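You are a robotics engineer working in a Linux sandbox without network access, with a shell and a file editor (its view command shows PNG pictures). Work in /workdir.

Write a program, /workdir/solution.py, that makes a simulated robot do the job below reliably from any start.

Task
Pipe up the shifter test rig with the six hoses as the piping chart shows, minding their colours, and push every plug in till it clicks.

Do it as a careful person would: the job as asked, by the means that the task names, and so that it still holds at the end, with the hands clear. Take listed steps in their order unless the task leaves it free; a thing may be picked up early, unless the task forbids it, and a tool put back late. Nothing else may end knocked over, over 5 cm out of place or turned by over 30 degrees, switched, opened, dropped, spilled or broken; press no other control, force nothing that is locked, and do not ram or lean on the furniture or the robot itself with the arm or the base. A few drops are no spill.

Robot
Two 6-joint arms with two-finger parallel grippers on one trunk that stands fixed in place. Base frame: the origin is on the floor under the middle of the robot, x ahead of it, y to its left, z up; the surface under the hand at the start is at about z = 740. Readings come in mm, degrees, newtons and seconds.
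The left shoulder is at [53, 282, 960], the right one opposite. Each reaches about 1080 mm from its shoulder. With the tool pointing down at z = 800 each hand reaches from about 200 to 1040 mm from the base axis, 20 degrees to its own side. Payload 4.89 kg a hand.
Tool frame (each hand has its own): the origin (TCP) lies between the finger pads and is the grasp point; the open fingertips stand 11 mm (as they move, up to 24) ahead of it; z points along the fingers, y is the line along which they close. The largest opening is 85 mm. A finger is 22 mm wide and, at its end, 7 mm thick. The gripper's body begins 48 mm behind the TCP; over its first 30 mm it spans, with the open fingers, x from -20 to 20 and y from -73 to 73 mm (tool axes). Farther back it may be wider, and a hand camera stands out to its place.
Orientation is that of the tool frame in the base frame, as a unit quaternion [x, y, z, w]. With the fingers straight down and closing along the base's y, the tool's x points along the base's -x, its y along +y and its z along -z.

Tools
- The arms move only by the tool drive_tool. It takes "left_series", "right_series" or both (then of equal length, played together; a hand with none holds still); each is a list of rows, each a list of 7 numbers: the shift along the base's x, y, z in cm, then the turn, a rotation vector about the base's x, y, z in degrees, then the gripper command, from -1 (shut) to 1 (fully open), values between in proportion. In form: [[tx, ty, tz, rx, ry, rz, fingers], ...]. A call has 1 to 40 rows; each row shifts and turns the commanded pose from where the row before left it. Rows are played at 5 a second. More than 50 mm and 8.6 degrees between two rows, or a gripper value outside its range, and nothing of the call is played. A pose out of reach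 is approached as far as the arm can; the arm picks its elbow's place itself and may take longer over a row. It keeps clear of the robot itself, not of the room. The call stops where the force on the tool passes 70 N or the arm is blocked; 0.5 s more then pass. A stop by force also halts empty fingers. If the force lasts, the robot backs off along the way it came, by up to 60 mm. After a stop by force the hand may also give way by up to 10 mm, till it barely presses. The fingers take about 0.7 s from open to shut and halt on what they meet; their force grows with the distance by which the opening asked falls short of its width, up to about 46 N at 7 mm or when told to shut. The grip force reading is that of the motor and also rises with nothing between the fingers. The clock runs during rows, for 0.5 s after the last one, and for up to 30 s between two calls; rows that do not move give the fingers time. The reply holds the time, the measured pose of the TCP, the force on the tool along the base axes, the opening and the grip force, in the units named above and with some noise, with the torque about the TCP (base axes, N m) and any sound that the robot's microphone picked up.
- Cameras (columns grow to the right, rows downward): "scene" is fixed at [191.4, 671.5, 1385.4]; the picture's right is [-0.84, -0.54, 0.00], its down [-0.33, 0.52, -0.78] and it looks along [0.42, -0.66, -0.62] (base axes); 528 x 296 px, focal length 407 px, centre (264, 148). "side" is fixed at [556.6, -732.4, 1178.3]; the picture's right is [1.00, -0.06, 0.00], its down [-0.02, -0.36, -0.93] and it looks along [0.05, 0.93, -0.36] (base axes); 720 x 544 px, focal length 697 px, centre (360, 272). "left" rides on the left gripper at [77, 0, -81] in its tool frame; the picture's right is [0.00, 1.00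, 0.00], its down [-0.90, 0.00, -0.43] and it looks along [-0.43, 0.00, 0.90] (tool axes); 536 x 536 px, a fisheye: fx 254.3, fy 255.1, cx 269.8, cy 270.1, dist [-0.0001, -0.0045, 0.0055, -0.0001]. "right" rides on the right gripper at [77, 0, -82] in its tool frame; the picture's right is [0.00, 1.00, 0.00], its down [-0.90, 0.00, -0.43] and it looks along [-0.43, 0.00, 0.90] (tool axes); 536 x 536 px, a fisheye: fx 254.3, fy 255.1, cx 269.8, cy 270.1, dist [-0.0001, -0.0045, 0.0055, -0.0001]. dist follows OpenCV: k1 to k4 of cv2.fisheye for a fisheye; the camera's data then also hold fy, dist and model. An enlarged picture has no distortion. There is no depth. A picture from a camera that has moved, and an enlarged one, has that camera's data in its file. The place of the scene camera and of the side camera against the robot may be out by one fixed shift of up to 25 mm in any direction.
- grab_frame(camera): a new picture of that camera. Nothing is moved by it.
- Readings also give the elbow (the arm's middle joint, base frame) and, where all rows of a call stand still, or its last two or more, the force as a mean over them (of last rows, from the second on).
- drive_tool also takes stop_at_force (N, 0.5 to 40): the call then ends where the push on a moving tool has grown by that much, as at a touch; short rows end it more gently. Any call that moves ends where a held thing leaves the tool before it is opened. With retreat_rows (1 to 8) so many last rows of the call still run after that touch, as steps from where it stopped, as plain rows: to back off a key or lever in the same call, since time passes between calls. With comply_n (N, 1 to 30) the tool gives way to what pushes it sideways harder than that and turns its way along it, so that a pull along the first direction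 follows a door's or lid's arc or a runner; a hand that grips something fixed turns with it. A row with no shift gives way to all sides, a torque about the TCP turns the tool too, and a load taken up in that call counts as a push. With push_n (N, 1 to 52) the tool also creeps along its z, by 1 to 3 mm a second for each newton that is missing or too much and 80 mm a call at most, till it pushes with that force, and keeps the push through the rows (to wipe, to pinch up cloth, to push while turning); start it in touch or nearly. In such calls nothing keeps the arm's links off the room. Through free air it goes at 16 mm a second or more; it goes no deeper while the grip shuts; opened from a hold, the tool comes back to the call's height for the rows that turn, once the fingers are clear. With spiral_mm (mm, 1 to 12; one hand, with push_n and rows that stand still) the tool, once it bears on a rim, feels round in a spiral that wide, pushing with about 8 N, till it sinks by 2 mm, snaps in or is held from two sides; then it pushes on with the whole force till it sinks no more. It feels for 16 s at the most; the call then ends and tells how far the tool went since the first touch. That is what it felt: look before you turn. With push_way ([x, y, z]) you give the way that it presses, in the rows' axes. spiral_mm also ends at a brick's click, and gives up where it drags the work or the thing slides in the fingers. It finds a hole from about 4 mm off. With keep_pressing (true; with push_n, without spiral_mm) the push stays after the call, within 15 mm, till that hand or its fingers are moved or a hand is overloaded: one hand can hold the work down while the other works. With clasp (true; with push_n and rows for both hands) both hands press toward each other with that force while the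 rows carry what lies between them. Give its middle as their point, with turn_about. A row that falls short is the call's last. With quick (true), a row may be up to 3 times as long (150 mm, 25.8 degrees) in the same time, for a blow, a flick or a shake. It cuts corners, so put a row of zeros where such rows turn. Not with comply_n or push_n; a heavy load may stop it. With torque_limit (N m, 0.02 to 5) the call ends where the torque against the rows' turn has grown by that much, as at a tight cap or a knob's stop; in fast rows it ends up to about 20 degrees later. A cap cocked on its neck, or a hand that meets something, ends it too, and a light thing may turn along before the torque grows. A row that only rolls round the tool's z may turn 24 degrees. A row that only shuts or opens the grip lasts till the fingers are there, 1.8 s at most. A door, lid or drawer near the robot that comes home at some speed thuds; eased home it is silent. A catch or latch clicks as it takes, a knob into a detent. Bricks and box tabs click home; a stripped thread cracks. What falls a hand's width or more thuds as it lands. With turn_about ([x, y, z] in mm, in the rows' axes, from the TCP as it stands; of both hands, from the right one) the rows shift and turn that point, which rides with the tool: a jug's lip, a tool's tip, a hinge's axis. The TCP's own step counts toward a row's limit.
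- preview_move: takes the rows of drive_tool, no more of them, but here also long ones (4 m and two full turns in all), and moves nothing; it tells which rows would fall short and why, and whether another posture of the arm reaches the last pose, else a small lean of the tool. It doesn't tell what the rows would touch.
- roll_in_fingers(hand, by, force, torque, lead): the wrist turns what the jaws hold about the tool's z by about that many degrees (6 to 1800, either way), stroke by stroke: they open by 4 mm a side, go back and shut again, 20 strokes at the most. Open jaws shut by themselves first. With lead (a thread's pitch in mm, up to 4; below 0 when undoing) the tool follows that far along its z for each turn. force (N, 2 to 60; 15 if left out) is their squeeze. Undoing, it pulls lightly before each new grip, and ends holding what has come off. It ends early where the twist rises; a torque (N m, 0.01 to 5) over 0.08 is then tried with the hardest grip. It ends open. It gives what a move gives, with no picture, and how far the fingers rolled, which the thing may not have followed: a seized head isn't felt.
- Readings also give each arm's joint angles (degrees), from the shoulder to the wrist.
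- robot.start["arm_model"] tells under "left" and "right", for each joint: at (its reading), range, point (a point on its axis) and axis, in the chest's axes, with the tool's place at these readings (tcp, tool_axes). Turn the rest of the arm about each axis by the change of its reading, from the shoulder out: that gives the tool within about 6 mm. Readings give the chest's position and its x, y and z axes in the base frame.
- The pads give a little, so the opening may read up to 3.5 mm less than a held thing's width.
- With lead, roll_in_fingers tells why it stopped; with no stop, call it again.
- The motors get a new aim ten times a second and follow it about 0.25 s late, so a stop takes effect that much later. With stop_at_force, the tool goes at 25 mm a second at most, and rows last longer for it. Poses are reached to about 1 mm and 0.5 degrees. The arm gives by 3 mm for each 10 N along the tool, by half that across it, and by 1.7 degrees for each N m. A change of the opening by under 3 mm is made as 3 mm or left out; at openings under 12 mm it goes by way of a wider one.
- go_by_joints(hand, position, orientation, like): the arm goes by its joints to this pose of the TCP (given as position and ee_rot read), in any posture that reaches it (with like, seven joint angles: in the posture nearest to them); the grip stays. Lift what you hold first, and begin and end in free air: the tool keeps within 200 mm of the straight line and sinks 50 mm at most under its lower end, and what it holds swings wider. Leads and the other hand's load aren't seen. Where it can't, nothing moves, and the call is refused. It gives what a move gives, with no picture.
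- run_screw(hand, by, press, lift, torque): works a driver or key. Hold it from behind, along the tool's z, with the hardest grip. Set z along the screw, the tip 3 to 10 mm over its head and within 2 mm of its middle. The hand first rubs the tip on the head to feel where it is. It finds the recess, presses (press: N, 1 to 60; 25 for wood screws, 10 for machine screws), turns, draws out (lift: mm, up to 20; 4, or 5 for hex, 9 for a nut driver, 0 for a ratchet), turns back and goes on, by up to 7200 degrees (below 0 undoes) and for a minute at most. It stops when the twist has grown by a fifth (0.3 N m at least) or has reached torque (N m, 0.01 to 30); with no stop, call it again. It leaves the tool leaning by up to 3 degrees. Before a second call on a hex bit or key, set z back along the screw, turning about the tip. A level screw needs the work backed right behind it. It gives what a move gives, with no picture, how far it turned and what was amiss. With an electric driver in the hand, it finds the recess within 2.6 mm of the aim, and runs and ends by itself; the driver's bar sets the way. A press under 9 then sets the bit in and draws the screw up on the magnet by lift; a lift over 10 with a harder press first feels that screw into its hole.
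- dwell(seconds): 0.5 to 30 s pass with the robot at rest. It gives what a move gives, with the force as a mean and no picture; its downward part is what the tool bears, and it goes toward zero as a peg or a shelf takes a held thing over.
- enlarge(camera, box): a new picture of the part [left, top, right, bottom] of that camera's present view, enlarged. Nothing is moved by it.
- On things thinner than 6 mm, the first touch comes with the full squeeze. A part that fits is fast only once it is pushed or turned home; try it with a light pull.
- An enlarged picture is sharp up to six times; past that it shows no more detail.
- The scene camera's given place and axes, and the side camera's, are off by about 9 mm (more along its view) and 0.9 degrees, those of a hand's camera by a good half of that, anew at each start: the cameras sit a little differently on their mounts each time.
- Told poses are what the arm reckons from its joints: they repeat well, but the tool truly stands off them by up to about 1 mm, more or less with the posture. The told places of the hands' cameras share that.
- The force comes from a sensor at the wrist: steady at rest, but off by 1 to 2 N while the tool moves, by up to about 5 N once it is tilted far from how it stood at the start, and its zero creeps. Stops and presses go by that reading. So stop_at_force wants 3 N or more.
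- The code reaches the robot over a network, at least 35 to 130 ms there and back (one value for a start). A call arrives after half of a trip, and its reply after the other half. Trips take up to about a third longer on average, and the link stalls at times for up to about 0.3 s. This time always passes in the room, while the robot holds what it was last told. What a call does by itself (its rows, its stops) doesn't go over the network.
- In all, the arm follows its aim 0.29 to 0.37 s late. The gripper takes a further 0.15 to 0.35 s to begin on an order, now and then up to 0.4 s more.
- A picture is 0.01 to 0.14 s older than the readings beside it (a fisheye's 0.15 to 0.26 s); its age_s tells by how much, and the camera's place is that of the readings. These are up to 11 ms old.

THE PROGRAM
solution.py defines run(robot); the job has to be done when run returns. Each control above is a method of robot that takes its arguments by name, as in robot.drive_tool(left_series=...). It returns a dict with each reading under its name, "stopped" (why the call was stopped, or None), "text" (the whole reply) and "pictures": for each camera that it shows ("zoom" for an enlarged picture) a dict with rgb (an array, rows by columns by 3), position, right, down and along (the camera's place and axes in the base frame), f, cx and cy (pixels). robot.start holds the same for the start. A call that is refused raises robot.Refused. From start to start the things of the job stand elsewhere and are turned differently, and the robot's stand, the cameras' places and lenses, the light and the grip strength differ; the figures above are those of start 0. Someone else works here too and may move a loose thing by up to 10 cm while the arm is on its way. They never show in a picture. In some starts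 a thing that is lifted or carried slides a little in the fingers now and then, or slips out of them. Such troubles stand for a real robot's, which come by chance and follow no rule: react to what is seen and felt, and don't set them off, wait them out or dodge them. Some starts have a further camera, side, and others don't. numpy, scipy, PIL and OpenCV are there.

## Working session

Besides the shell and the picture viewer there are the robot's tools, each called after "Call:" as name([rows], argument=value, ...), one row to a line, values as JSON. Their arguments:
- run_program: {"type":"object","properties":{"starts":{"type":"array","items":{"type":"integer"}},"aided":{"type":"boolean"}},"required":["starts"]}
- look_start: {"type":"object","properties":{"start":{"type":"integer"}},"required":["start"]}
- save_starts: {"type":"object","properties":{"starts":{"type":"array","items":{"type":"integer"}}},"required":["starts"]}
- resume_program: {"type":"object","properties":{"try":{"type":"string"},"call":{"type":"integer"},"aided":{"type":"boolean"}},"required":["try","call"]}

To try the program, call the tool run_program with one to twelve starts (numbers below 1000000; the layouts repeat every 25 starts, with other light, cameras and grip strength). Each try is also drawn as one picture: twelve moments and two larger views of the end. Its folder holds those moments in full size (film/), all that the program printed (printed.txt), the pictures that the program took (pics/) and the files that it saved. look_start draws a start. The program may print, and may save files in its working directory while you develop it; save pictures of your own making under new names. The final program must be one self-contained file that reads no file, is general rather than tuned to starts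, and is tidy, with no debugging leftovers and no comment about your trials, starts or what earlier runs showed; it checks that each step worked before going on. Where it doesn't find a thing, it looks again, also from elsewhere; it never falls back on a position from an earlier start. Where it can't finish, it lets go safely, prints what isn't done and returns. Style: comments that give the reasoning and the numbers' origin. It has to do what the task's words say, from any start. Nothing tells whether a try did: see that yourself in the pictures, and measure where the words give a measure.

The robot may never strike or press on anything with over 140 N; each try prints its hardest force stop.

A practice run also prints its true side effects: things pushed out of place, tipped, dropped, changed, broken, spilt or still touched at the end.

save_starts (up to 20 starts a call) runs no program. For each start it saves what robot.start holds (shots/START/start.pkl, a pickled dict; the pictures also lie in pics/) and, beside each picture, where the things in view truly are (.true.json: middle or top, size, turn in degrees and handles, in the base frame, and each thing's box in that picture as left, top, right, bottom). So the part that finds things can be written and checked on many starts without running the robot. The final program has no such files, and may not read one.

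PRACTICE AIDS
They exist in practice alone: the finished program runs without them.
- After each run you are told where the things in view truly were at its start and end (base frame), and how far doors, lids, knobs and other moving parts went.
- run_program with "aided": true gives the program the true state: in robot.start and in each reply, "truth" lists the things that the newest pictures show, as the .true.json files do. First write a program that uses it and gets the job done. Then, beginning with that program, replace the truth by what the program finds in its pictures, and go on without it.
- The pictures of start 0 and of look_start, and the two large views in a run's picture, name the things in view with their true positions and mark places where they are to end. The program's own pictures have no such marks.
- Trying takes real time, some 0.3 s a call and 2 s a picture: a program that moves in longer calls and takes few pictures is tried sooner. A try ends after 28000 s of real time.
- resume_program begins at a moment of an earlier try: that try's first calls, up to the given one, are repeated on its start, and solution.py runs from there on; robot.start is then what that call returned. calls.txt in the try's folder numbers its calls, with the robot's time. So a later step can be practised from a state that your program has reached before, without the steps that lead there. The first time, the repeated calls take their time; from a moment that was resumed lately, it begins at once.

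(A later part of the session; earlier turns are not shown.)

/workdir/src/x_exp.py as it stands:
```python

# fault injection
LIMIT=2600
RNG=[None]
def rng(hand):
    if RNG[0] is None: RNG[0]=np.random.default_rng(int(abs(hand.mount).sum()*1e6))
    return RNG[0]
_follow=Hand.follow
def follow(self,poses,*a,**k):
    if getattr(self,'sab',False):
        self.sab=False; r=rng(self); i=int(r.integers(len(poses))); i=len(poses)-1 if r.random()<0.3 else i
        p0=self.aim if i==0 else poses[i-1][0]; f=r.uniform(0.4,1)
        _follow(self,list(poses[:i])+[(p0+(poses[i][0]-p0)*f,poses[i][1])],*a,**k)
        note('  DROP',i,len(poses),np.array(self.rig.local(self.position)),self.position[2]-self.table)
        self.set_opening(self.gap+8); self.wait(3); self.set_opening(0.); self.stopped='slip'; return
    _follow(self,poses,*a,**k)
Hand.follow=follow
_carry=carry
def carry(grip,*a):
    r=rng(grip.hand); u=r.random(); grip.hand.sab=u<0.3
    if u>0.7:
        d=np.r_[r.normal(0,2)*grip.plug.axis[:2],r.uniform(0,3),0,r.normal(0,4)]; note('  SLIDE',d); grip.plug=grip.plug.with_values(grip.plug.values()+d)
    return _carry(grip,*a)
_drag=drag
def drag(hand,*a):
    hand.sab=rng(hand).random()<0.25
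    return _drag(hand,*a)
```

```bash
cd /workdir && cat src/e_job.py src/x_dev.py src/x_exp.py; sh lg.sh 020
```

```text
# Loose hoses wait in lanes 145 mm apart, in the order in which they lie, from FRONT to LANE_END before the ports.
# A hose in its ports hangs out by 180 mm; a U with its plugs is 195 mm long and, once pulled, up to 110 mm wide.
LANES = {("yellow", 1): 362, ("red", 1): 217, ("blue", 1): 72, ("red", -1): -72, ("blue", -1): -217, ("yellow", -1): -362}
FRONT, LANE_END = 205.0, 440.0
HOME = 1.5                     # a plug that has clicked is seen within this of its seat; one that hasn't, 4 mm out


def side_of(offset):
    return 1 if offset > 0 else -1


class Job:
    """The left hand serves the left half of the rig (side +1), the right hand the right half (side -1)."""

    def __init__(self, robot):
        self.robot = robot
        self.hands = {1: Hand(robot, "left"), -1: Hand(robot, "right")}
        self.seated = {}           # the colour of the plug in each port that has one, by the port's offset
        self.home = set()          # the ports whose plug was last seen fully in
        self.active = None         # the side of the hand that is at work
        self.sides = {}            # the newest map of each side, as long as nothing has been moved there
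        self.looks = 0

    def park(self, hand):
        rise(hand)
        hand.go(np.array([480.0, hand.sign * 400.0, hand.table + 280.0]), tool_turn(), rest=0)

    def use(self, sign):
        """The hand of that side, with the other one out of its way."""
        if self.active != sign:
            self.park(self.hands[-sign])
            self.active = sign
        return self.hands[sign]

    def prepare(self):
        """Find the rig roughly in wide pictures, then let each hand measure the table and the ports. True if that worked."""
        views = [View(self.robot.start["pictures"][hand.side]) for hand in self.hands.values()]
        waiting = list(self.hands)
        for attempt in range(4):
            rough, score = find_rig(views, TABLE_GUESS)
            note('rough', rough.middle, rough.yaw, round(score, 2))  #DEV
            while waiting and score > 0.45:                    # bare wood scores a third, the rig 0.6 or more
                sign = waiting[0]
                spots = [rough.spot(430 - 25 * k, sign * (140 + 55 * ((k + attempt) % 4))) for k in range(4)]
                if not (feel_table(self.use(sign), spots) and calibrate(self.hands[sign], rough)):
                    break
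                waiting.pop(0)
            if not waiting:
                return True
            views = []
            for sign in self.hands:
                hand = self.use(sign)
                hand.opening = FULL_GAP
                rise(hand)
                hand.go(np.array([560.0 + 40 * attempt, sign * (90.0 + 50 * attempt), TABLE_GUESS + 270]), tool_turn(0, 15), rest=4)
                views.append(hand.look())
        return False

    def survey(self, sign, distance, offset, height=260.0):
        """A map from over this place, or rather from near it: each look is from elsewhere, in case one misses something."""
        self.looks += 1
        shift = 18.0 * heading(137.5 * self.looks)
        return survey(self.use(sign), distance + shift[0] / 2, offset + shift[1], height, self.seated)

    def survey_side(self, sign):
        self.sides[sign] = self.survey(sign, 205, sign * 180, 350)
        return self.sides[sign]

    def loose_hoses(self):
        """The loose hoses on both sides, each with the side whose ports it is meant for, as [(hose, side)]."""
        maps = [self.sides.get(sign) or self.survey_side(sign) for sign in (self.active, -self.active)]
        seen = [hose for table_map in maps for hose in table_map.hoses if hose.seat is None]
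        hoses, result = [], []
        for hose in sorted(seen, key=lambda h: (h.second is None, -h.map.hand.sign * h.offset)):     # the maps overlap
            known = [plug for other in hoses for plug in other.plugs if plug.colour == hose.colour]
            if all(np.linalg.norm(a.middle - b.middle) > 12 for a in known for b in hose.plugs):
                hoses.append(hose)
        for hose in hoses:
            sides = [sign for sign in self.hands if all(c != hose.colour or side_of(p) != sign for p, c in self.seated.items())]
            twins = [h.offset for h in hoses if h.colour == hose.colour and h.second and hose.second]
            parting = np.mean(twins if len(twins) == 2 else [LANES[hose.colour, sign] for sign in self.hands])
            if sides:
                result.append((hose, sides[0] if len(sides) == 1 else side_of(hose.offset - parting)))
        return result

    def in_front(self, hose):
        """Whether a loose hose lies where connected ones will hang. Among those, a lone plug may be a mistake."""
        return hose.seat is None and hose.nearest < FRONT and (hose.second is not None or not self.seated)

    def tow(self, hose, sign):
        """Bring a loose hose into its lane on that side, so that the plugs trail and point at the rig. True if it was moved."""
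        note('tow', hose.colour, sign)  #DEV
        distance, offset = hose.map.hand.rig.local(hose.bend)
        self.sides = {side: table_map for side, table_map in self.sides.items() if side != sign and sign * hose.offset > 150}
        table_map = self.survey(sign, distance - 65, offset)
        hand, rig = table_map.hand, table_map.hand.rig
        again = [h for h in table_map.hoses if h.colour == hose.colour and h.seat is None and len(h.path) > 25]
        hose = min(again, key=lambda h: np.linalg.norm(h.bend - hose.bend) + 50 * (h.second is None), default=None)
        if hose is None:
            return False
        middle = np.linalg.norm(hose.path - hose.bend, axis=1).argmin()
        if hose.is_neat() and distance < LANE_END - 100 and not self.seated:
            # Pulled along the table. Held on the bend its legs would spread, on a leg they would close.
            wanted, way = [middle - 10, middle + 10], [(np.clip(distance + 20, FRONT + 25, LANE_END - 80), 22), (LANE_END, 22)]
        else:
            # Lifted by the bend until it hangs, which frees it of other hoses and restores its shape, and draped down.
            wanted, way = [middle - 6, middle + 6], [(LANE_END - 150, 190), (LANE_END - 50, 95), (LANE_END, 22)]
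            note('  high', hose.overlaps())  #DEV
        swing = np.clip(wrap(rig.yaw - hose.yaw), -MOST_SWING, MOST_SWING)
        held = pinch(hose, wanted, swing, self.seated)
        if held:
            centre, yaw = held
            reach = Rotation.from_euler("z", swing, degrees=True).apply(centre - hose.bend)
            drag(hand, [(rig.spot(d, LANES[hose.colour, sign]) + reach, lift) for d, lift in way], yaw + swing)
        return bool(held)

    def clear_front(self, most_tows):
        """Lay the loose hoses into their lanes, so that none gets buried. The rearmost goes first: its way is free."""
        failures = 0
        for _ in range(most_tows):
            strays = sorted((pair for pair in self.loose_hoses() if self.in_front(pair[0])), key=lambda pair: -pair[0].farthest)
            if not strays:
                return
            failures = 0 if self.tow(*strays[failures % len(strays)]) else failures + 1

    def free_plug(self, hose, plug, sign):
        """Move a plug that the fingers can't get at by its hose, to a clear place on that side of the other plug."""
        note('free', hose.colour)  #DEV
        hand, mate = hose.map.hand, hose.second if plug is hose.first else hose.first
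        options = []
        for lag in (0, 15, 30, 45):            # friction holds the springy U within these bounds
            for side in range(45, 160, 14):
                rear = mate.rear - lag * heading(mate.yaw) + sign * side * mate.side
                goal = Plug(plug.colour, [*rear[:2], hose.map.level], mate.yaw + sign * (side - 52) / 3)
                way = np.linalg.norm(goal.middle - plug.middle)
                if way > 20 and hand.rig.clears(*plug_pose(goal), PLUG_OPENING + 12, self.seated):
                    crowding = hose.map.crowding(goal.point(GRASP_POINT), goal.yaw, PLUG_OPENING + 16, plug.colour, np.inf, plug)
                    options.append((crowding / CLEAR + abs(side - 70) / 50 + way / 200, goal))
        if not options:
            return
        goal = min(options, key=lambda option: option[0])[1]
        swing = np.clip(wrap(goal.yaw - plug.yaw), -MOST_SWING, MOST_SWING)
        held = pinch(hose, [6 if plug is hose.first else len(hose.path) - 7], swing, self.seated)
        if held:
            centre, yaw = held
            reach = Rotation.from_euler("z", swing, degrees=True).apply(centre - plug.rear)
            drag(hand, [(goal.rear + reach, 55)], yaw + swing)

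    def draw_out(self, hose):
        """Where a hose from a port can't be followed to its other plug, pull its last sure piece out into the open."""
        note('draw out', hose.colour)  #DEV
        hand, rig = hose.map.hand, hose.map.hand.rig
        held = len(hose.path) > 20 and pinch(hose, [min(len(hose.path) - 5, 48)], 0.0, self.seated)
        if held:
            centre, yaw = held
            length = np.linalg.norm(hose.path - centre, axis=1).argmin() * TRACE_STEP
            way = heading(rig.yaw + 180 - side_of(hose.seat) * (15 + self.looks * 17 % 30))
            drag(hand, [(hose.first.rear + 0.85 * length * way, 55)], yaw)

    def check(self, colour, port):
        """See whether a port has its plug, push one that stands out again, and note the outcome."""
        hand = self.use(side_of(port))
        self.home.discard(port)
        for pushes_left in (2, 1, 0):
            plug = see_in_port(hand, colour, port)
            if plug is None:
                self.seated.pop(port, None)
                return
            self.seated[port] = colour
            if hand.rig.local(plug.point(NUT_END))[0] < HOME:
                self.home.add(port)
                return
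            if pushes_left:
                push_again(hand, plug)

    def plug_in(self, plug, port, swing):
        hand = self.use(side_of(port))
        self.sides.clear()
        grip = take_plug(hand, plug)
        if grip is None:
            return
        entered = carry(grip, port, swing) and enter(grip, port)
        if not (entered and push_home(grip)):
            lay_down(grip)
        let_go(hand, PLUG_OPENING + 3)
        if entered:
            self.check(plug.colour, port)

    def first_end(self, colour, port, tidy):
        """One step toward getting a loose hose of this colour into a port. With tidy, disorder is put right first."""
        sign = side_of(port)
        table_map = self.survey_side(sign)
        whole = [h for h in table_map.hoses if h.colour == colour and h.seat is None and h.second]
        hose = max(whole, key=lambda h: sign * h.offset, default=None)
        if tidy and any(self.in_front(h) for h in table_map.hoses):
            self.clear_front(3)
        elif hose is None or sign * hose.offset < -40:         # it may be partly hidden, or on the other side
            self.sides.pop(-sign, None)
            hose = max((h for h, _ in self.loose_hoses() if h.colour == colour), key=lambda h: sign * h.offset, default=None)
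            if hose is not None:
                self.tow(hose, sign)
        elif tidy and not hose.is_neat():
            self.tow(hose, sign)
        elif can_take(table_map, hose.end_on(-sign), self.seated):
            self.plug_in(hose.end_on(-sign), port, sign * 70)
        else:
            self.free_plug(hose, hose.end_on(-sign), -sign)

    def second_end(self, port, tidy):
        """One step toward getting the free plug of the hose that hangs in this port's mate into this port."""
        seat = MATE[port]
        sign, outward = side_of(port), side_of(port - seat)
        for distance, height in ((120, 270), (170, 350)):      # close by, where the plug tends to roll, then more widely
            table_map = self.survey(sign, distance, seat + 90 * outward, height)
            hose = next((h for h in table_map.hoses if h.seat == seat), None)
            if hose is not None and hose.second is not None:
                break
        if tidy and any(self.in_front(h) for h in table_map.hoses):
            self.clear_front(2)
        elif hose is None or hose.second is None:
            self.check(self.seated[seat], seat)
            if hose is not None and seat in self.seated:
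                self.draw_out(hose)
        elif can_take(table_map, hose.second, self.seated):
            self.plug_in(hose.second, port, 0)
        else:
            self.free_plug(hose, hose.second, outward)

    def connect(self, colour, inner, outer):
        """Every step begins with a new look, so whatever slipped or was moved is simply found where it now is."""
        for attempt in range(12):
            tidy = attempt % 4 < 3                             # disorder that won't go away must not hold up the job
            empty = [port for port in (inner, outer) if port not in self.seated]
            note('connect', colour, inner, outer, 'empty', empty)  #DEV
            if len(empty) == 2:
                self.first_end(colour, inner, tidy)
            elif empty:
                self.second_end(empty[0], tidy)
            else:
                return

    def pipe_up(self):
        self.clear_front(12)
        colours = {PORTS[name]: colour for colour, *names in CHART for name in names}
        for _ in range(3):
            for colour, inner, outer in CHART:
                checkpoint(self)  #DEV
                self.connect(colour, PORTS[inner], PORTS[outer])
            for port in sorted(colours):       # later work may have tugged at a plug
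                self.check(colours[port], port)
            if len(self.home) == len(PORTS):
                return

    def leave(self):
        """Open the fingers where they are and take both hands clear."""
        for hand in self.hands.values():
            if hand.opening < HOSE_OPENING:
                hand.set_opening(PLUG_OPENING)
            self.park(hand)


def run(robot):
    job = Job(robot)
    try:
        if job.prepare():
            job.pipe_up()
        else:
            print("The rig's ports were not found.")
    except robot.Refused as refusal:
        print("Stopped, since the robot refused a call:", refusal)
    job.leave()
    missing = [name for name, port in PORTS.items() if port not in job.home]
    print("Not done: no plug is home in " + ", ".join(missing) + "." if missing else "All twelve plugs are home.")

import pickle, os
LOG=[]; CALLS=[0]
def note(*a):
    with open('log.txt','a') as f: print('%4d'%CALLS[0],*[np.round(x,1) if isinstance(x,(np.ndarray,float,np.floating)) else x for x in a],file=f)
def keep(tag,im):
    LOG.append(tag); note('  pic',len(LOG),tag); cv2.imwrite('dev_%03d_%s.jpg'%(len(LOG),tag),np.ascontiguousarray(im[...,::-1]),[1,88])
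def drawmap(M,plugs=(),paths=(),marks=()):
    im=M.view.sample(M.view.rgb,M.points).copy()
    for p in paths: cv2.polylines(im,[np.round(M.pixel(p)).astype(np.int32)],False,(255,255,255),1)
< truncated lines 285-350 >
...S-0.4 S..
1307 All twelve plugs are home.
== runs/020_start2
rough0.7 cal0.2[7,7,5,4,5] cal0.1[6,6,6,4,5] | 76 Tr-1 | 121 Tb-1 | 160 Tb1 | 206 Tr1 | 245 Ty1 | 283 Ty-1 | 324 b21/2: (258,19,-10) SHUT17.2 | 349 b21/2: (259,18,-10) SHUT17.2 | 370 b21/2: (259,18,-10) FREE DROP 1 3 [346.8 27.2] 79.3 DRAGGED(0.0 slip) | 398 b21/2: (266,8,-10) SHUT17.2 | 420 b21/2: (266,8,-10) SHUT17.2 | 441 b21/2: (266,7,-10) FREE | 468 b21/2: (292,5,-10) SHUT17.2 | 490 b21/2: (292,5,-10) SLIDE [-1.6 0.3 0.8 0. -0.3] ok | 550 b21/1: (85,201,60) ok | 596 y66/2: (257,342,0) DROP 3 4 [44.8 93.4] 87.4 CARRIED(0.0 slip) LAID(0.0 slip) | 642 y66/2: | 651 Ty1 HIGH | 715 y66/2: (282,254,-30) SHUT17.2 | 740 y66/2: (281,254,-30) SHUT17.2 | 761 y66/2: (281,255,-30) FREE | 788 y66/2: | 792 Ty1 HIGH | 838 y66/2: | 842 Ty1 HIGH DROP 3 5 [409.7 380.1] 76.2 DRAGGED(3.3 slip) | 888 y66/2: (264,298,40) SHUT16.7 | 911 y66/2: | 914 Ty1 HIGH | 964 y66/2: | 967 Ty1 HIGH p1.8 LOWERED(16.1 stopped in row 7 (left ha) | 1015 y66/2: | 1018 Ty1 HIGH DROP 4 5 [430.6 381.5] 32.9 DRAGGED(3.3 slip) | 1069 y66/2: (250,368,10)!c0.754,True FREE p1.9 DROP 2 3 [429.1 355.4] 45.0 DRAGGED(4.0 slip) | 1100 r146/2: | 1104 Tr1 HIGH | 1153 r146/2: (272,244,30) SHUT17.2 | 1174 r146/2: (272,242,30) ok | 1231 r146/1: (252,327,120) SLIDE [-0.1 0.2 1.1 0. -0.5] ok | 1284 b-21/2: (260,-173,10) ok | 1344 b-21/1: (174,-206,-90) SLIDE [0.1 -5.5 2.6 0. 6.1] INHAND[-4.3, 0.8, -4.6],0.8 ok | 1394 r-66/2: (257,-19,10) SLIDE [0.2 0. 2.3 0. 1.2] INHAND[-1.2, 0.6, -2.2],1.0 ok | 1451 r-66/1: (11,-141,-10)!c0.000,False FREE | 1475 r-66/1: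 (38,-177,-30) ok | 1515 y-146/2: (258,-323,0) SLIDE [0.5 0.1 2.2 0. -4.9] ok | 1572 y-146/1: (182,-338,-90) SLIDE [0.1 1.3 2.7 0. 0.7] e3.8 P45 P53 WATCH right [763.5 -208.8 800.5] yaw -0.8 F [-65.3 -7.9 13.2] None ['shift218', 'go215', 'follow1333', 'follow212', 'drive195'] P65 LAID(14.1 stopped in row 3 (right h) S-6.4 pic69seat P28* S0.2 S0.2 S0.7 S-0.1 S..?0.0@66 pic70seat S0.?0.0@66 pic71seat S0.?0.0@66 pic72seat S0.4 S0.8 S0.3 S0.?0.0@256 pic73seat S0.?0.0@256 pic74seat S0.?0.0@256 pic75seat | 1685 y66/2: (247,351,0) ok | 1746 y66/1: (214,259,100) r4.7,s1.0 SLIDE [0.1 -0.4 1. 0. -10.2] INHAND[1.0, -0.4, 3.5],0.8 e-1.3 e2.2 e-1.6 e-1.7 e-1.6 e1.5 e9.0 P35 P43 WATCH left [765. 301.4 809.7] yaw -0.2 F [-57.8 3.4 13.6] None ['shift218', 'go215', 'follow1333', 'follow212', 'drive195'] P57 LAID(14.1 ) S0.?0.0@256 pic80seat S-0.?0.0@256 pic81seat S0.?0.0@256 pic82seat | 1860 y66/1: (70,246,30) SHUT17.2 | 1880 y66/1: (70,245,30) SLIDE [-0.7 -0.4 2.7 0. 3.2] INHAND[-0.3, -0.7, -3.4],0.4 ok S0.2 S0.7 S-0. S..
1956 All twelve plugs are home.
== runs/020_start20
rough0.7 cal0.2[7,6,5,4,5] cal0.2[6,5,6,4,5] | 76 Tr1 | 118 Tb1 HIGH p0.1 | 174 Tr-1 HIGH | 221 Tb-1 | 268 Ty-1 DROP 1 4 [204.9 -336.7] 46.1 DRAGGED(0.0 slip) | 302 Ty-1 | 336 Ty1 | 374 b21/2: (261,-1,-20) SLIDE [-2.5 0.8 2.7 0. -7.5] e3.7 P31 P52 WATCH left [763.8 -82.1 801.7] yaw -1.0 F [-62.2 13.1 14.] None ['shift218', 'go215', 'follow1333', 'follow212', 'drive195'] P62 LAID(14.4 stopped in row 3 (left ha) S-1.7 P29 P38* S0.6 | 457 b21/1: (149,227,80) DROP 0 3 [155.5 196.6] 61.1 CARRIED(0.0 slip) LAID(0.0 slip) | 485 b21/1: (68,174,50) ok | 532 y66/2: (257,318,-10) DROP 3 4 [45.5 80.3] 86.9 CARRIED(0.0 slip) LAID(0.0 slip) | 578 y66/2: | 587 Ty1 HIGH DROP 2 5 [354.9 383.1] 143.6 DRAGGED(0.0 slip) | 651 y66/2: (238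,346,0) DROP 0 4 [267.5 346.8] 81.7 WATCH left [517.8 244.7 821.5] yaw -0.5 F [0. 0.4 -0.5] None thud ['carry928', 'follow1332', 'set_opening234', 'wait221', 'drive195'] CARRIED(0.0 slip) LAID(0.0 slip) | 685 y66/2: (236,335,0) ok | 745 y66/1: (173,269,90) DROP 1 4 [168.9 248.5] 87.4 CARRIED(0.0 slip) LAID(0.0 slip) | 777 y66/1: (53,203,30) ok | 820 r146/2: (261,156,-10) SLIDE [-1.6 0.4 0.6 0. -1.6] ok | 876 r146/1: (198,331,100) SLIDE [0.2 -1.6 2.4 0. 0.9] ok | 929 b-21/2: (254,-202,-20) SLIDE [-0.5 0.1 1.3 0. 1.3] ok | 989 b-21/1: (175,-227,-110) SLIDE [-0.3 -0.9 0. 0. -4.6] ok | 1039 r-66/2: (270,-113,-30) SLIDE [-0.1 0.1 0.2 0. -1.4] ok | 1095 r-66/1: (181,-267,-90) ok | 1146 y-146/2: (258,-330,0) SLIDE [1.9 0.2 2.2 0. -2.8] INHAND[-2.2, 0.3, -1.4],0.8 ok | 1204 y-146/1: (180,-336,-90) SLIDE [0.1 1.8 0.4 0. -6.1] ok S.. S-0.6 S1.1
1282 All twelve plugs are home.
== runs/020_start21
rough0.7 cal0.1[7,6,5,4,5] cal0.0[6,5,6,4,5] | 73 Ty-1 HIGH | 125 Tr-1 HIGH DROP 4 5 [430.2 -52.4] 33.8 DRAGGED(0.0 slip) | 180 Tr1 | 213 Tb-1 | 259 Tb1 | 298 Ty1 | 336 b21/2: (260,52,0) DROP 3 4 [46. 50.1] 86.0 CARRIED(0.0 slip) LAID(0.0 slip) | 375 b21/2: | 384 Tb1 HIGH | 439 b21/2: (263,83,20) ok | 496 b21/1: (190,220,100) DROP 2 4 [79.2 107.2] 87.8 CARRIED(0.0 slip) LAID(0.0 slip) | 531 b21/1: (30,123,20) ok | 572 y66/2: (260,340,0) ok | 630 y66/1: (170,259,90) e5.3 P28 P31* S1.3 | 681 r146/2: (258,169,-10) SLIDE [-1.4 0.2 2.2 0. -0.7] e4.7 P39 P45 P50* S-0. | 739 r146/1: (125,335,70) DROP 0 3 [136.4 306.3] 70.0 CARRIED(0.0 slip) LAID(0.0 slip) | 766 r146/1: (59,287,50) SLIDE [-3. -3.1 0.8 0. -0.3] INHAND[3.0, -1.2, 1.0],0.8 e4.8 P38 P39* S-0.4 | 809 b-21/2: (261,-174,0) ok | 867 b-21/1: (195,-215,-100) SLIDE [-0.3 -1.4 2.4 0. -9.1] e3.6 P43 P51 WATCH right [763.7 -159. 803.] yaw 0.4 F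 [-58.8 -6.2 9.7] None ['shift218', 'go215', 'follow1333', 'follow212', 'drive195'] P58 LAID(14.5 stopped in row 3 (right h) S-1.5 P28* S0.3 | 941 r-66/2: (274,14,20) DROP 1 4 [233.1 -65.3] 86.9 CARRIED(0.0 slip) LAID(0.0 slip) | 972 r-66/2: | 974 Tr-1 HIGH | 1017 r-66/2: | 1020 Tr-1 HIGH DROP 4 5 [423.6 -56.] 26.8 DRAGGED(4.3 slip) | 1073 r-66/2: (289,25,30)!c0.965,True FREE p0.6 DRAGGED(4.1 stopped in row 12 (right ) | 1098 r-66/2: | 1101 Tr-1 HIGH DROP 3 5 [401.7 -88.9] 86.4 DRAGGED(0.0 slip) | 1150 r-66/2: (246,-30,20) SLIDE [-0.7 -0.2 0.3 0. 3.] ok | 1204 r-66/1: (21,-153,-20)!c0.000,False FREE p1.7 LOWERED(15.9 stopped in row 6 (right h) | 1218 r-66/1: (21,-152,-20)!c0.000,False FREE p1.8 LOWERED(15.7 stopped in row 7 (right h) DROP 2 3 [188. -94.9] 79.6 DRAGGED(3.5 slip) | 1243 r-66/1: (13,-147,-20)!c0.000,False FREE p0.7 DRAGGED(3.5 stopped in row 4 (right h) | 1265 r-66/1: (16,-149,-20)!c0.000,False FREE p0.5 DRAGGED(3.5 stopped in row 3 (right h) | 1286 r-66/1: (15,-157,-30)!c0.000,False FREE p1.1 DRAGGED(3.5 stopped in row 3 (right h) | 1307 r-66/1: (5,-130,-20)!c0.090,False FREE p0.3 | 1325 y-146/2: (279,-268,20) DROP 1 4 [218.3 -239.8] 87.7 CARRIED(0.0 slip) LAID(0.0 slip) | 1356 y-146/2: | 1364 Ty-1 HIGH LOWERED(16.5 stopped in row 7 (right h) | 1415 y-146/2: | 1418 Ty-1 HIGH | 1461 y-146/2: (279,-269,20) DROP 3 4 [44.3 -151.8] 87.2 CARRIED(0.0 slip) LAID(0.0 slip) | 1503 y-146/2: | 1511 Ty-1 HIGH | 1563 y-146/2: (289,-250,30) ok | 1618 y-146/1: (211,-348,-100) SLIDE [0.2 2.7 0.3 0. -4.] ok S-0.4 S0.?0.0@-196 pic74seat S0.?0.0@-196 pic75seat S0.?0.0@-196 pic76seat S.. S-0.4 S1.6 | 1697 r-66/1: (0,-124,-20)!c0.110,False FREE p0.1 | 1727 r-66/1: (29,-177,-20)!c0.056,False FREE p1.3 LOWERED(15.9 stopped in row 7 (right h) DROP 1 3 [126.6 -113.7] 78.4 DRAGGED(0.0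 slip) | 1753 r-66/1: (45,-191,-50)!c0.006,False FREE p1.7 LOWERED(15.9 stopped in row 6 (right h) | 1768 r-66/1: (39,-187,-40)!c0.036,False FREE p1.9 LOWERED(16.5 stopped in row 6 (right h) | 1782 r-66/1: (47,-192,-50) r-23.6,s0.7 e1.9 e-0.9 ok S.. S-0.3 S2.7 pic83seat
1866 All twelve plugs are home.
== runs/020_start24
rough0.6 cal0.0[6,6,5,4,5] cal0.1[7,6,6,4,5] | 72 Ty1 HIGH | 119 Ty-1 | 159 Tb-1 HIGH | 205 Tr-1 DROP 1 4 [247.2 -42.2] 47.0 DRAGGED(0.0 slip) | 239 Tr-1 LOWERED(16.4 stopped in row 7 (right h) | 280 Tb1 | 320 Tr1 | 359 b21/2: (257,51,0) DROP 3 4 [44.7 37.2] 87.1 CARRIED(0.0 slip) LAID(0.0 slip) | 399 b21/2: | 409 Tb1 HIGH LOWERED(15.9 stopped in row 7 (left ha) | 463 b21/2: (262,87,20) ok | 517 b21/1: (168,221,90) SLIDE [0. 1. 2.4 0. 3.8] INHAND[-1.5, 0.7, -3.7],0.9 ok | 567 y66/2: (266,320,0) ok | 623 y66/1: (181,267,90) ok | 673 r146/2: (290,129,-30) DROP 3 4 [46.5 171.8] 86.7 CARRIED(0.0 slip) LAID(0.0 slip) | 714 r146/2: | 723 Tr1 HIGH LOWERED(15.6 stopped in row 7 (left ha) | 772 r146/2: (309,93,-40) ok | 825 r146/1: (210,321,100) DROP 3 4 [45.8 196.1] 86.4 CARRIED(0.0 slip) LAID(0.0 slip) | 861 r146/1: (10,212,10)!c0.000,False FREE p0.1 SHUT2.8 | 878 r146/1: (11,199,0) r-17.8,s1.0 DROP 0 3 [46. 200.8] 80.9 CARRIED(0.0 slip) LAID(0.0 slip) | 903 r146/1: (13,217,10)!c0.000,False FREE p0.7 SHUT2.4 | 919 r146/1: (12,216,10)!c0.000,False FREE p1.0 SHUT2.8 | 937 r146/1: (11,215,10)!c0.000,False FREE p0.3 SHUT2.8 | 951 r146/1: (10,210,10)!c0.000,False FREE p1.1 SHUT2.8 | 968 r146/1: (12,197,0) r-15.9,s1.0 SHUT17.2 | 986 r146/1: (11,198,0) r-16.7,s1.0 SHUT17.2 | 1003 b-21/2: (254,-195,0) SLIDE [-0.3 0. 2.9 0. 0.4] INHAND[-0.9, -0.1, -2.3],0.9 e4.9 P40 P40* S0.3 | 1063 b-21/1: (190,-215,-100) DROP 3 4 [45.6 -106.7] 85.4 CARRIED(0.0 slip) LAID(0.0 slip) | 1099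 b-21/1: (4,-82,0) DROP 0 3 [36. -80.8] 62.2 CARRIED(0.0 slip) LAID(0.0 slip) | 1124 b-21/1: (2,-73,10) SLIDE [-3.7 -0.5 1.1 0. -0.7] ok | 1165 r-66/2: (254,-28,10) SLIDE [-2.2 -0.3 2.4 0. -4.5] e3.9 P42 P45 P52* S0.1 | 1221 r-66/1: (27,-205,-30) e6.2 P34 P36* S0.3 | 1265 y-146/2: (261,-306,10) ok | 1314 y-146/1: (176,-332,-90) ok S..?0.0@196 pic64seat S0.?0.0@196 pic65seat S0.?0.0@196 pic66seat S0.9 | 1394 r146/1: (11,198,0) FREE p1.3 SHUT2.8 | 1412 r146/1: (11,196,0)!c0.000,False FREE p1.6 LOWERED(15.9 stopped in row 6 (left ha) | 1428 r146/1: (12,196,0)!c0.000,False FREE p1.7 LOWERED(15.6 stopped in row 6 (left ha) | 1443 r146/1: (16,206,10) FREE p1.9 LOWERED(15.9 stopped in row 7 (left ha) | 1459 r146/1: (15,199,0) FREE p1.9 SHUT2.8 | 1477 r146/1: (16,210,10)!c0.000,False FREE p2.1 LOWERED(16.4 stopped in row 6 (left ha) | 1491 r146/1: (17,210,10) FREE p2.5 LOWERED(16.4 stopped in row 6 (left ha) | 1507 r146/1: (17,211,10) FREE p2.7 LOWERED(15.6 stopped in row 6 (left ha) | 1522 r146/1: (19,211,10) FREE p2.4 SHUT2.8 | 1540 r146/1: (17,211,10) FREE p2.8 LOWERED(15.6 stopped in row 6 (left ha) | 1556 r146/1: (15,211,10)!c0.000,False FREE p2.7 LOWERED(16.4 stopped in row 7 (left ha) | 1572 r146/1: (17,211,10) FREE p2.9 SHUT2.8 S..?0.0@196 pic79seat S0.?0.0@196 pic80seat S0.?0.0@196 pic81seat S0.7 | 1626 r146/1: (16,211,10)!c0.000,False FREE p3.1 LOWERED(16.4 stopped in row 7 (left ha) | 1641 r146/1: (17,210,10) FREE p2.9 LOWERED(15.6 stopped in row 6 (left ha) | 1656 r146/1: (20,210,10) FREE p3.4 LOWERED(15.6 stopped in row 6 (left ha) | 1671 r146/1: (19,211,10) FREE p3.7 LOWERED(15.6 stopped in row 6 (left ha) | 1687 r146/1: (12,214,10)!c0.000,False FREE p2.2 SHUT2.8 | 1701 r146/1: (13,209,10)!c0.000,False FREE p3.9 LOWERED(15.6 stopped in row 5 (left ha) | 1715 r146/1: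 (11,209,10)!c0.000,False FREE p3.1 SHUT2.8 | 1731 r146/1: (11,197,0) FREE p4.1 LOWERED(15.6 stopped in row 6 (left ha) | 1742 r146/1: (10,206,10) FREE p3.9 LOWERED(16.4 stopped in row 6 (left ha) | 1755 r146/1: (11,207,10) FREE p3.5 SHUT2.8 | 1774 r146/1: (10,207,10) FREE p4.1 SHUT2.8 | 1792 r146/1: (10,203,10) FREE p4.1 SHUT2.8 S..?0.0@196 pic94seat S0.?0.0@196 pic95seat S0.?0.0@196 pic96seat S0.7
1844 Not done: no plug is home in gate cylinder OUT.
== runs/020_start4
rough0.7 cal0.0[7,6,5,4,5] cal0.1[7,6,6,4,5] | 75 Tb-1 DROP 3 4 [415.4 -192.2] 30.9 DRAGGED(0.0 slip) | 122 Tr1 | 161 Ty-1 DROP 3 4 [392.6 -383.8] 33.7 DRAGGED(0.0 slip) | 197 Tr-1 DROP 1 4 [208.3 -108.3] 47.0 DRAGGED(0.0 slip) | 232 Tr-1 LOWERED(15.6 stopped in row 7 (right h) | 275 Tb1 | 316 Ty1 DROP 2 4 [401. 335.2] 46.8 DRAGGED(0.0 slip) | 361 b21/2: (262,48,0) SLIDE [2.4 0.1 0.5 0. 2.4] INHAND[-1.8, -0.1, -2.3],0.8 ok | 417 b21/1: (139,209,80) ok | 465 y66/2: (248,323,0) DROP 0 4 [278. 323.1] 82.0 CARRIED(0.0 slip) LAID(0.0 slip) | 494 y66/2: (246,327,10) DROP 3 4 [45.3 98.2] 86.6 CARRIED(0.0 slip) LAID(0.0 slip) | 538 y66/2: | 547 Ty1 HIGH | 609 y66/2: (253,247,-30) SLIDE [1.8 -0.8 1.9 0. -4.6] INHAND[-2.4, -0.2, -1.1],0.9 ok | 668 y66/1: (175,268,90) ok | 715 r146/2: (259,161,-10) SLIDE [0.8 -0.1 1.5 0. 6.2] INHAND[-1.4, -0.6, -3.0],0.8 ok | 768 r146/1: (30,279,30)!c0.103,False FREE p0.5 | 792 r146/1: (48,276,50)!c0.092,False FREE p1.4 DROP 2 3 [181.8 216.4] 79.5 DRAGGED(0.0 slip) | 820 r146/1: (19,220,20) DROP 2 3 [45.8 195.8] 88.5 CARRIED(0.0 slip) LAID(0.0 slip) | 848 r146/1: (11,161,0)!c0.000,False FREE LOWERED(16.0 stopped in row 6 (left ha) | 862 r146/1: (10,161,0)!c0.000,False FREE p0.3 LOWERED(16.3 stopped in row 6 (left ha) | 876 r146/1: (9,160,0)!c0.000,False FREE p1.0 LOWERED(16.3 stopped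 in row 5 (left ha) | 890 r146/1: (10,152,-10)!c0.000,False FREE p1.2 LOWERED(15.6 stopped in row 7 (left ha) | 913 r146/1: (79,250,50)!c0.106,True FREE p0.8 | 935 r146/1: (18,203,10) DROP 0 3 [49.2 199.5] 77.8 CARRIED(0.0 slip) LAID(0.0 slip) | 961 r146/1: (20,148,-10)!c0.086,False FREE p0.6 LOWERED(15.6 stopped in row 5 (left ha) | 975 r146/1: (18,148,-10)!c0.095,False FREE p1.1 | 1000 b-21/2: (259,-170,10) DROP 2 4 [81.6 -91.5] 86.4 WATCH right [653.8 -94.8 826.1] yaw -0.1 F [0.2 -0.3 0.6] None thud ['carry928', 'follow1332', 'set_opening234', 'wait221', 'drive195'] CARRIED(0.0 slip) LAID(0.0 slip) | 1040 b-21/2: | 1048 Tb-1 HIGH | 1105 b-21/2: (269,-130,20)!c0.554,True FREE DROP 2 3 [394.1 -164.2] 51.3 DRAGGED(0.0 slip) | 1138 b-21/2: (332,-114,40) ok | 1195 b-21/1: (203,-219,-100) ok | 1246 r-66/2: (256,-58,0) ok | 1301 r-66/1: (59,-234,-50) ok | 1344 y-146/2: (239,-335,0) ok | 1400 y-146/1: (166,-333,-90) SLIDE [0.1 -1.8 2.5 0. -1.4] ok S..?0.0@196 pic69seat S0.?0.0@196 pic70seat S0.?0.0@196 pic71seat S1. | 1480 r146/1: (115,275,70) SLIDE [-0.4 -1. 0.3 0. -1.7] ok S..
1556 All twelve plugs are home.
== runs/020_start6
rough0.7 cal0.0[7,6,5,4,5] cal0.1[7,5,6,4,5] | 73 Tb-1 | 117 Ty-1 | 153 Tr1 HIGH DROP 3 5 [404.7 197.2] 82.0 DRAGGED(0.0 slip) | 201 Tb1 | 239 Tr-1 | 281 Ty1 | 316 b21/2: (272,31,-20) INHAND[-0.3, -2.2, -0.7],1.0 ok | 372 b21/1: (131,186,70) DROP 0 3 [141.1 157.2] 52.1 CARRIED(0.0 slip) LAID(0.0 slip) | 398 b21/1: (98,171,60) ok | 444 y66/2: (235,343,10) SLIDE [2.9 0.2 1.2 0. 1.8] INHAND[-2.7, -1.8, -2.8],1.0 ok | 502 y66/1: (169,254,90) SLIDE [0. 0.6 1.7 0. -6.2] ok | 551 r146/2: (263,131,-10) DROP 0 4 [292.3 136.4] 69.7 CARRIED(0.0 slip) LAID(0.0 slip) | 578 r146/2: (291,77,-30) ok | 634 r146/1: (15,222,10)!c0.000,False FREE p1.2 LOWERED(15.5 stopped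 in row 7 (left ha) | 658 r146/1: (90,286,60) DROP 2 3 [45.5 195.4] 88.1 CARRIED(0.0 slip) LAID(0.0 slip) | 689 r146/1: (5,191,0)!c0.000,False FREE DROP 2 3 [104.1 188.8] 55.9 DRAGGED(0.0 slip) | 716 r146/1: (17,198,10)!c0.000,False FREE | 740 r146/1: (25,219,20) DROP 0 3 [54. 210.1] 53.1 CARRIED(0.0 slip) LAID(0.0 slip) | 765 r146/1: (19,217,20) SLIDE [0.9 0.3 1.6 0. 6.8] INHAND[-0.9, -1.5, -3.0],0.9 e0.7 e0.5 e4.2 P31 P33* S1.1 | 823 b-21/2: (258,-166,10) ok | 880 b-21/1: (177,-208,-90) ok | 930 r-66/2: (259,-25,10) SLIDE [1.2 0.2 2.5 0. 4.] INHAND[-2.2, -1.1, -3.2],0.9 ok | 983 r-66/1: (22,-179,-30) ok | 1025 y-146/2: (248,-306,10) SLIDE [1.1 0.2 0.5 0. 0.6] ok | 1080 y-146/1: (175,-337,-90) ok S..
1153 All twelve plugs are home.
```

```bash
cd /workdir && cat src/x_dev.py src/x_exp.py; sh lg.sh 020_start11; sh lg.sh 020_start17; cat sh.py; grep -n "pic" runs/020_start24/log.txt | awk '$1+0>0' | sed -n '25,60p'
```

```text
import pickle, os
LOG=[]; CALLS=[0]
def note(*a):
    with open('log.txt','a') as f: print('%4d'%CALLS[0],*[np.round(x,1) if isinstance(x,(np.ndarray,float,np.floating)) else x for x in a],file=f)
def keep(tag,im):
    LOG.append(tag); note('  pic',len(LOG),tag); cv2.imwrite('dev_%03d_%s.jpg'%(len(LOG),tag),np.ascontiguousarray(im[...,::-1]),[1,88])
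def drawmap(M,plugs=(),paths=(),marks=()):
    im=M.view.sample(M.view.rgb,M.points).copy()
    for p in paths: cv2.polylines(im,[np.round(M.pixel(p)).astype(np.int32)],False,(255,255,255),1)
    for p in plugs:
        a,b=np.round(M.pixel(p.point(np.array([0,45.])))).astype(int); cv2.line(im,tuple(map(int,a)),tuple(map(int,b)),(0,0,0),1); cv2.circle(im,tuple(map(int,a)),2,(0,255,0),-1)
    for p in marks: cv2.circle(im,tuple(map(int,np.round(M.pixel(p)))),4,(255,0,255),1)
    return np.ascontiguousarray(im.transpose(1,0,2)[::-1,::-1])
def state(h,tag): note(tag,h.position,'aim-err',h.aim-h.position,'F',h.force,'gap',h.gap,(h.stopped or '')[:90],h.heard)
def dump(hands,name): pickle.dump({s:(h.mount,h.table,h.wood,h.rig and (h.rig.middle,h.rig.yaw),h.opening,h.lens,h.camera_offset,h.camera_axes) for s,h in hands.items()},open(name,'wb'))
def undump(robot,name):
    D=pickle.load(open(name,'rb')); H={}
    robot.start['pictures']={s:D[s][5] for s in D}
    for s,d in D.items():
        h=H[s]=Hand(robot,s); h.mount,h.table,h.wood,r,h.opening,h.lens,h.camera_offset,h.camera_axes=d; h.rig=r and Rig(*r)
    return H
def outside(robot,cam,centre,half=200):
    v=View(pickle.load(open('/workdir/shots/0/start.pkl','rb'))['pictures'][cam]); c=v.project(centre); r=half*v.focal[0]/np.linalg.norm(centre-v.position)
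    H,W=v.rgb.shape[:2]
    return robot.enlarge(camera=cam,box=[int(max(0,c[0]-r)),int(max(0,c[1]-r)),int(min(W,c[0]+r)),int(min(H,c[1]+r))])['pictures']['zoom']['rgb']
def keep_map(M):
    keep('map',drawmap(M,[p for h in M.hoses for p in h.plugs],[h.path for h in M.hoses]))
    note('  hoses',[(h.colour[0],h.seat,len(h.path)*(1 if h.second else -1)) for h in M.hoses])
def checkpoint(job):
    dump({h.side:h for h in job.hands.values()},'state_%d.pkl'%CALLS[0]); note('checkpoint',job.seated)
LIMIT=1900
class OutOfTime(BaseException): pass
def tick(t):
    CALLS[0]=t
    if t>LIMIT: raise OutOfTime()
def watch(h):
    if (h.stopped and 'changed by as much' not in h.stopped) or (h.heard and h.heard not in ('snap','None','[]')) or np.linalg.norm(h.force)>58:
        import traceback
        note('WATCH',h.side,h.position,'yaw',yaw_of(h.turn.apply([0,1,0]))-90,'F',h.force,h.stopped,h.heard,[f.name+str(f.lineno) for f in traceback.extract_stack()[-7:-2]])
_run=run
def run(robot):
    try: _run(robot)
    except OutOfTime: print('dev time limit')

# fault injection
LIMIT=2600
RNG=[None]
def rng(hand):
    if RNG[0] is None: RNG[0]=np.random.default_rng(int(abs(hand.mount).sum()*1e6))
    return RNG[0]
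_follow=Hand.follow
def follow(self,poses,*a,**k):
    if getattr(self,'sab',False):
        self.sab=False; r=rng(self); i=int(r.integers(len(poses))); i=len(poses)-1 if r.random()<0.3 else i
        p0=self.aim if i==0 else poses[i-1][0]; f=r.uniform(0.4,1)
        _follow(self,list(poses[:i])+[(p0+(poses[i][0]-p0)*f,poses[i][1])],*a,**k)
        note('  DROP',i,len(poses),np.array(self.rig.local(self.position)),self.position[2]-self.table)
        self.set_opening(self.gap+8); self.wait(3); self.set_opening(0.); self.stopped='slip'; return
    _follow(self,poses,*a,**k)
Hand.follow=follow
_carry=carry
def carry(grip,*a):
    r=rng(grip.hand); u=r.random(); grip.hand.sab=u<0.3
    if u>0.7:
        d=np.r_[r.normal(0,2)*grip.plug.axis[:2],r.uniform(0,3),0,r.normal(0,4)]; note('  SLIDE',d); grip.plug=grip.plug.with_values(grip.plug.values()+d)
    return _carry(grip,*a)
_drag=drag
def drag(hand,*a):
    hand.sab=rng(hand).random()<0.25
    return _drag(hand,*a)
== runs/020_start11
rough0.7 cal0.0[6,6,5,4,5] cal0.1[7,6,6,4,5] | 80 Tb-1 | 126 Ty-1 | 166 Tb1 | 213 Ty1 | 250 Tr1 | 297 Tr-1 | 341 b21/2: (264,42,0) INHAND[0.0, 1.1, -0.7],0.5 ok | 400 b21/1: (140,216,80) ok | 450 y66/2: (245,335,0) DROP 2 4 [103.6 136.7] 86.3 CARRIED(0.0 slip) LAID(0.0 slip) | 492 y66/2: | 501 Ty1 HIGH | 555 y66/2: (237,257,-30) ok | 615 y66/1: (174,269,90) DROP 2 4 [50. 255.4] 87.0 CARRIED(0.0 slip) LAID(0.0 slip) | 649 y66/1: (30,178,10) SLIDE [-0.7 -0.1 1.3 0. 6.4] INHAND[-0.5, 0.4, -2.6],0.7 ok | 697 r146/2: (260,167,-10) DROP 3 4 [45.1 169.2] 86.7 CARRIED(0.0 slip) LAID(0.0 slip) | 739 r146/2: | 748 Tr1 HIGH | 798 r146/2: (264,118,-20) ok | 855 r146/1: (31,279,30)!c0.100,False FREE | 882 r146/1: (25,241,30)!c0.008,True ok | 927 b-21/2: (257,-172,10) SLIDE [0.1 0. 1.5 0. -1.4] ok | 989 b-21/1: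 (175,-209,-90) SLIDE [0. -0.8 1.2 0. 0.4] ok | 1043 r-66/2: (256,-29,10) SLIDE [-4.8 -0.5 0. 0. -1.3] INHAND[2.9, -0.6, 1.0],0.8 ok | 1099 r-66/1: (14,-180,-20) SLIDE [0.2 -0.1 1.6 0. -5.6] ok | 1144 y-146/2: (267,-325,0) ok | 1204 y-146/1: (169,-332,-90) ok S..
1284 All twelve plugs are home.
== runs/020_start17
rough0.7 cal0.2[7,6,5,4,5] cal0.0[6,6,6,4,5] | 74 Tr-1 | 114 Ty1 | 147 Ty-1 | 185 Tb-1 | 227 Tr1 | 263 Tb1 | 307 b21/2: (262,65,10) SLIDE [-1. -0.1 1.4 0. -5.9] ok | 364 b21/1: (147,219,80) e7.2 P23* S1. | 412 y66/2: (264,315,-10) ok | 471 y66/1: (171,255,90) SLIDE [-0. -0.5 0.5 0. 7.8] INHAND[-1.2, 1.7, -3.0],0.9 e6.6 P36 P38* S1.2 | 522 r146/2: (263,193,0) ok | 577 r146/1: (171,340,90) SLIDE [0. 1.7 2.3 0. 1.9] INHAND[-3.2, 1.4, -2.4],0.9 ok | 627 b-21/2: (262,-190,0) ok | 684 b-21/1: (172,-211,-90) SLIDE [0. -2.9 1.9 0. 1.7] INHAND[-3.0, -0.3, -2.4],0.9 ok | 734 r-66/2: (258,-29,10) DROP 0 4 [287.2 -34.1] 78.5 CARRIED(0.0 slip) LAID(0.0 slip) | 762 r-66/2: (260,-27,0) SLIDE [-4.2 -0.2 1.4 0. -6.7] e3.4 P46 P56 WATCH right [812.4 -117.5 800.6] yaw 0.3 F [-67. -8.6 14.] None ['shift218', 'go215', 'follow1333', 'follow212', 'drive195'] P67 LAID(14.5 stopped in row 13 (right ) S0.?0.0@-66 pic37seat S0.?0.0@-66 pic38seat S0.?0.0@-66 pic39seat | 834 r-66/2: | 843 Tr-1 HIGH DROP 2 5 [322. -50.4] 175.8 DRAGGED(0.0 slip) | 892 r-66/2: (255,-7,20) SLIDE [1.9 0.6 2.1 0. 1.8] INHAND[-2.3, -0.6, -2.7],1.0 ok | 952 r-66/1: (14,-147,-10)!c0.000,False FREE | 976 r-66/1: (30,-165,-30) SLIDE [0.2 -0.1 0.5 0. -11.8] INHAND[-0.2, -0.7, 3.4],0.8 ok | 1018 y-146/2: (258,-313,10) SLIDE [-0.5 -0.1 1.3 0. -1.5] ok | 1075 y-146/1: (174,-339,-90) DROP 3 4 [44.9 -254.7] 86.5 CARRIED(0.0 slip) LAID(0.0 slip) | 1111 y-146/1: (19,-227,-10)!c0.000,False FREE | 1135 y-146/1: (36,-268,-20) DROP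 0 3 [65.2 -258.] 64.3 CARRIED(0.0 slip) LAID(0.0 slip) | 1161 y-146/1: (31,-245,-20)!c0.000,False FREE | 1186 y-146/1: (41,-288,-30) DROP 0 3 [68.2 -272.2] 74.0 CARRIED(0.0 slip) LAID(0.0 slip) | 1213 y-146/1: (30,-247,-20)!c0.000,False FREE | 1237 y-146/1: (41,-287,-30) ok S1.1 S-0.4 S..
1307 All twelve plugs are home.
from mont import *
import glob
run=sorted(glob.glob('runs/*'))[-1] if sys.argv[1]=='-' else glob.glob('runs/'+sys.argv[1])[0]
F=sorted(glob.glob(run+'/dev_*'+(sys.argv[2] if len(sys.argv)>2 else '')+'*'))
cols=int(sys.argv[3]) if len(sys.argv)>3 else 4; w=int(sys.argv[4]) if len(sys.argv)>4 else 400
if len(sys.argv)>5: F=[f for f in F if eval(sys.argv[5],{'i':int(f.split('dev_')[1][:3])})]
I=[(f.split('dev_')[1][:-4],cv2.imread(f)[...,::-1]) for f in F]
h=int(max(im.shape[0]/im.shape[1] for _,im in I)*w); h=min(h,w)
save('v/a.png',sheet(I,cols,w,h)); print(len(I))
108: 463   pic 25 map
111: 470   pic 26 map
119: 502   pic 27 hand
125: 520   pic 28 map
134: 551   pic 29 hand
142: 570   pic 30 map
150: 610   pic 31 hand
156: 625   pic 32 map
164: 657   pic 33 hand
172: 675   pic 34 map
182: 716   pic 35 map
184: 723   pic 36 map
187: 730   pic 37 map
194: 772   pic 38 map
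197: 775   pic 39 map
205: 812   pic 40 hand
211: 827   pic 41 map
221: 863   pic 42 map
229: 879   pic 43 map
239: 904   pic 44 map
247: 921   pic 45 map
255: 939   pic 46 map
263: 953   pic 47 map
271: 969   pic 48 map
278: 988   pic 49 map
286:1008   pic 50 map
295:1045   pic 51 hand
302:1065   pic 52 map
312:1101   pic 53 map
322:1126   pic 54 map
331:1149   pic 55 hand
339:1168   pic 56 map
348:1202   pic 57 hand
356:1224   pic 58 map
364:1247   pic 59 hand
373:1267   pic 60 map
```

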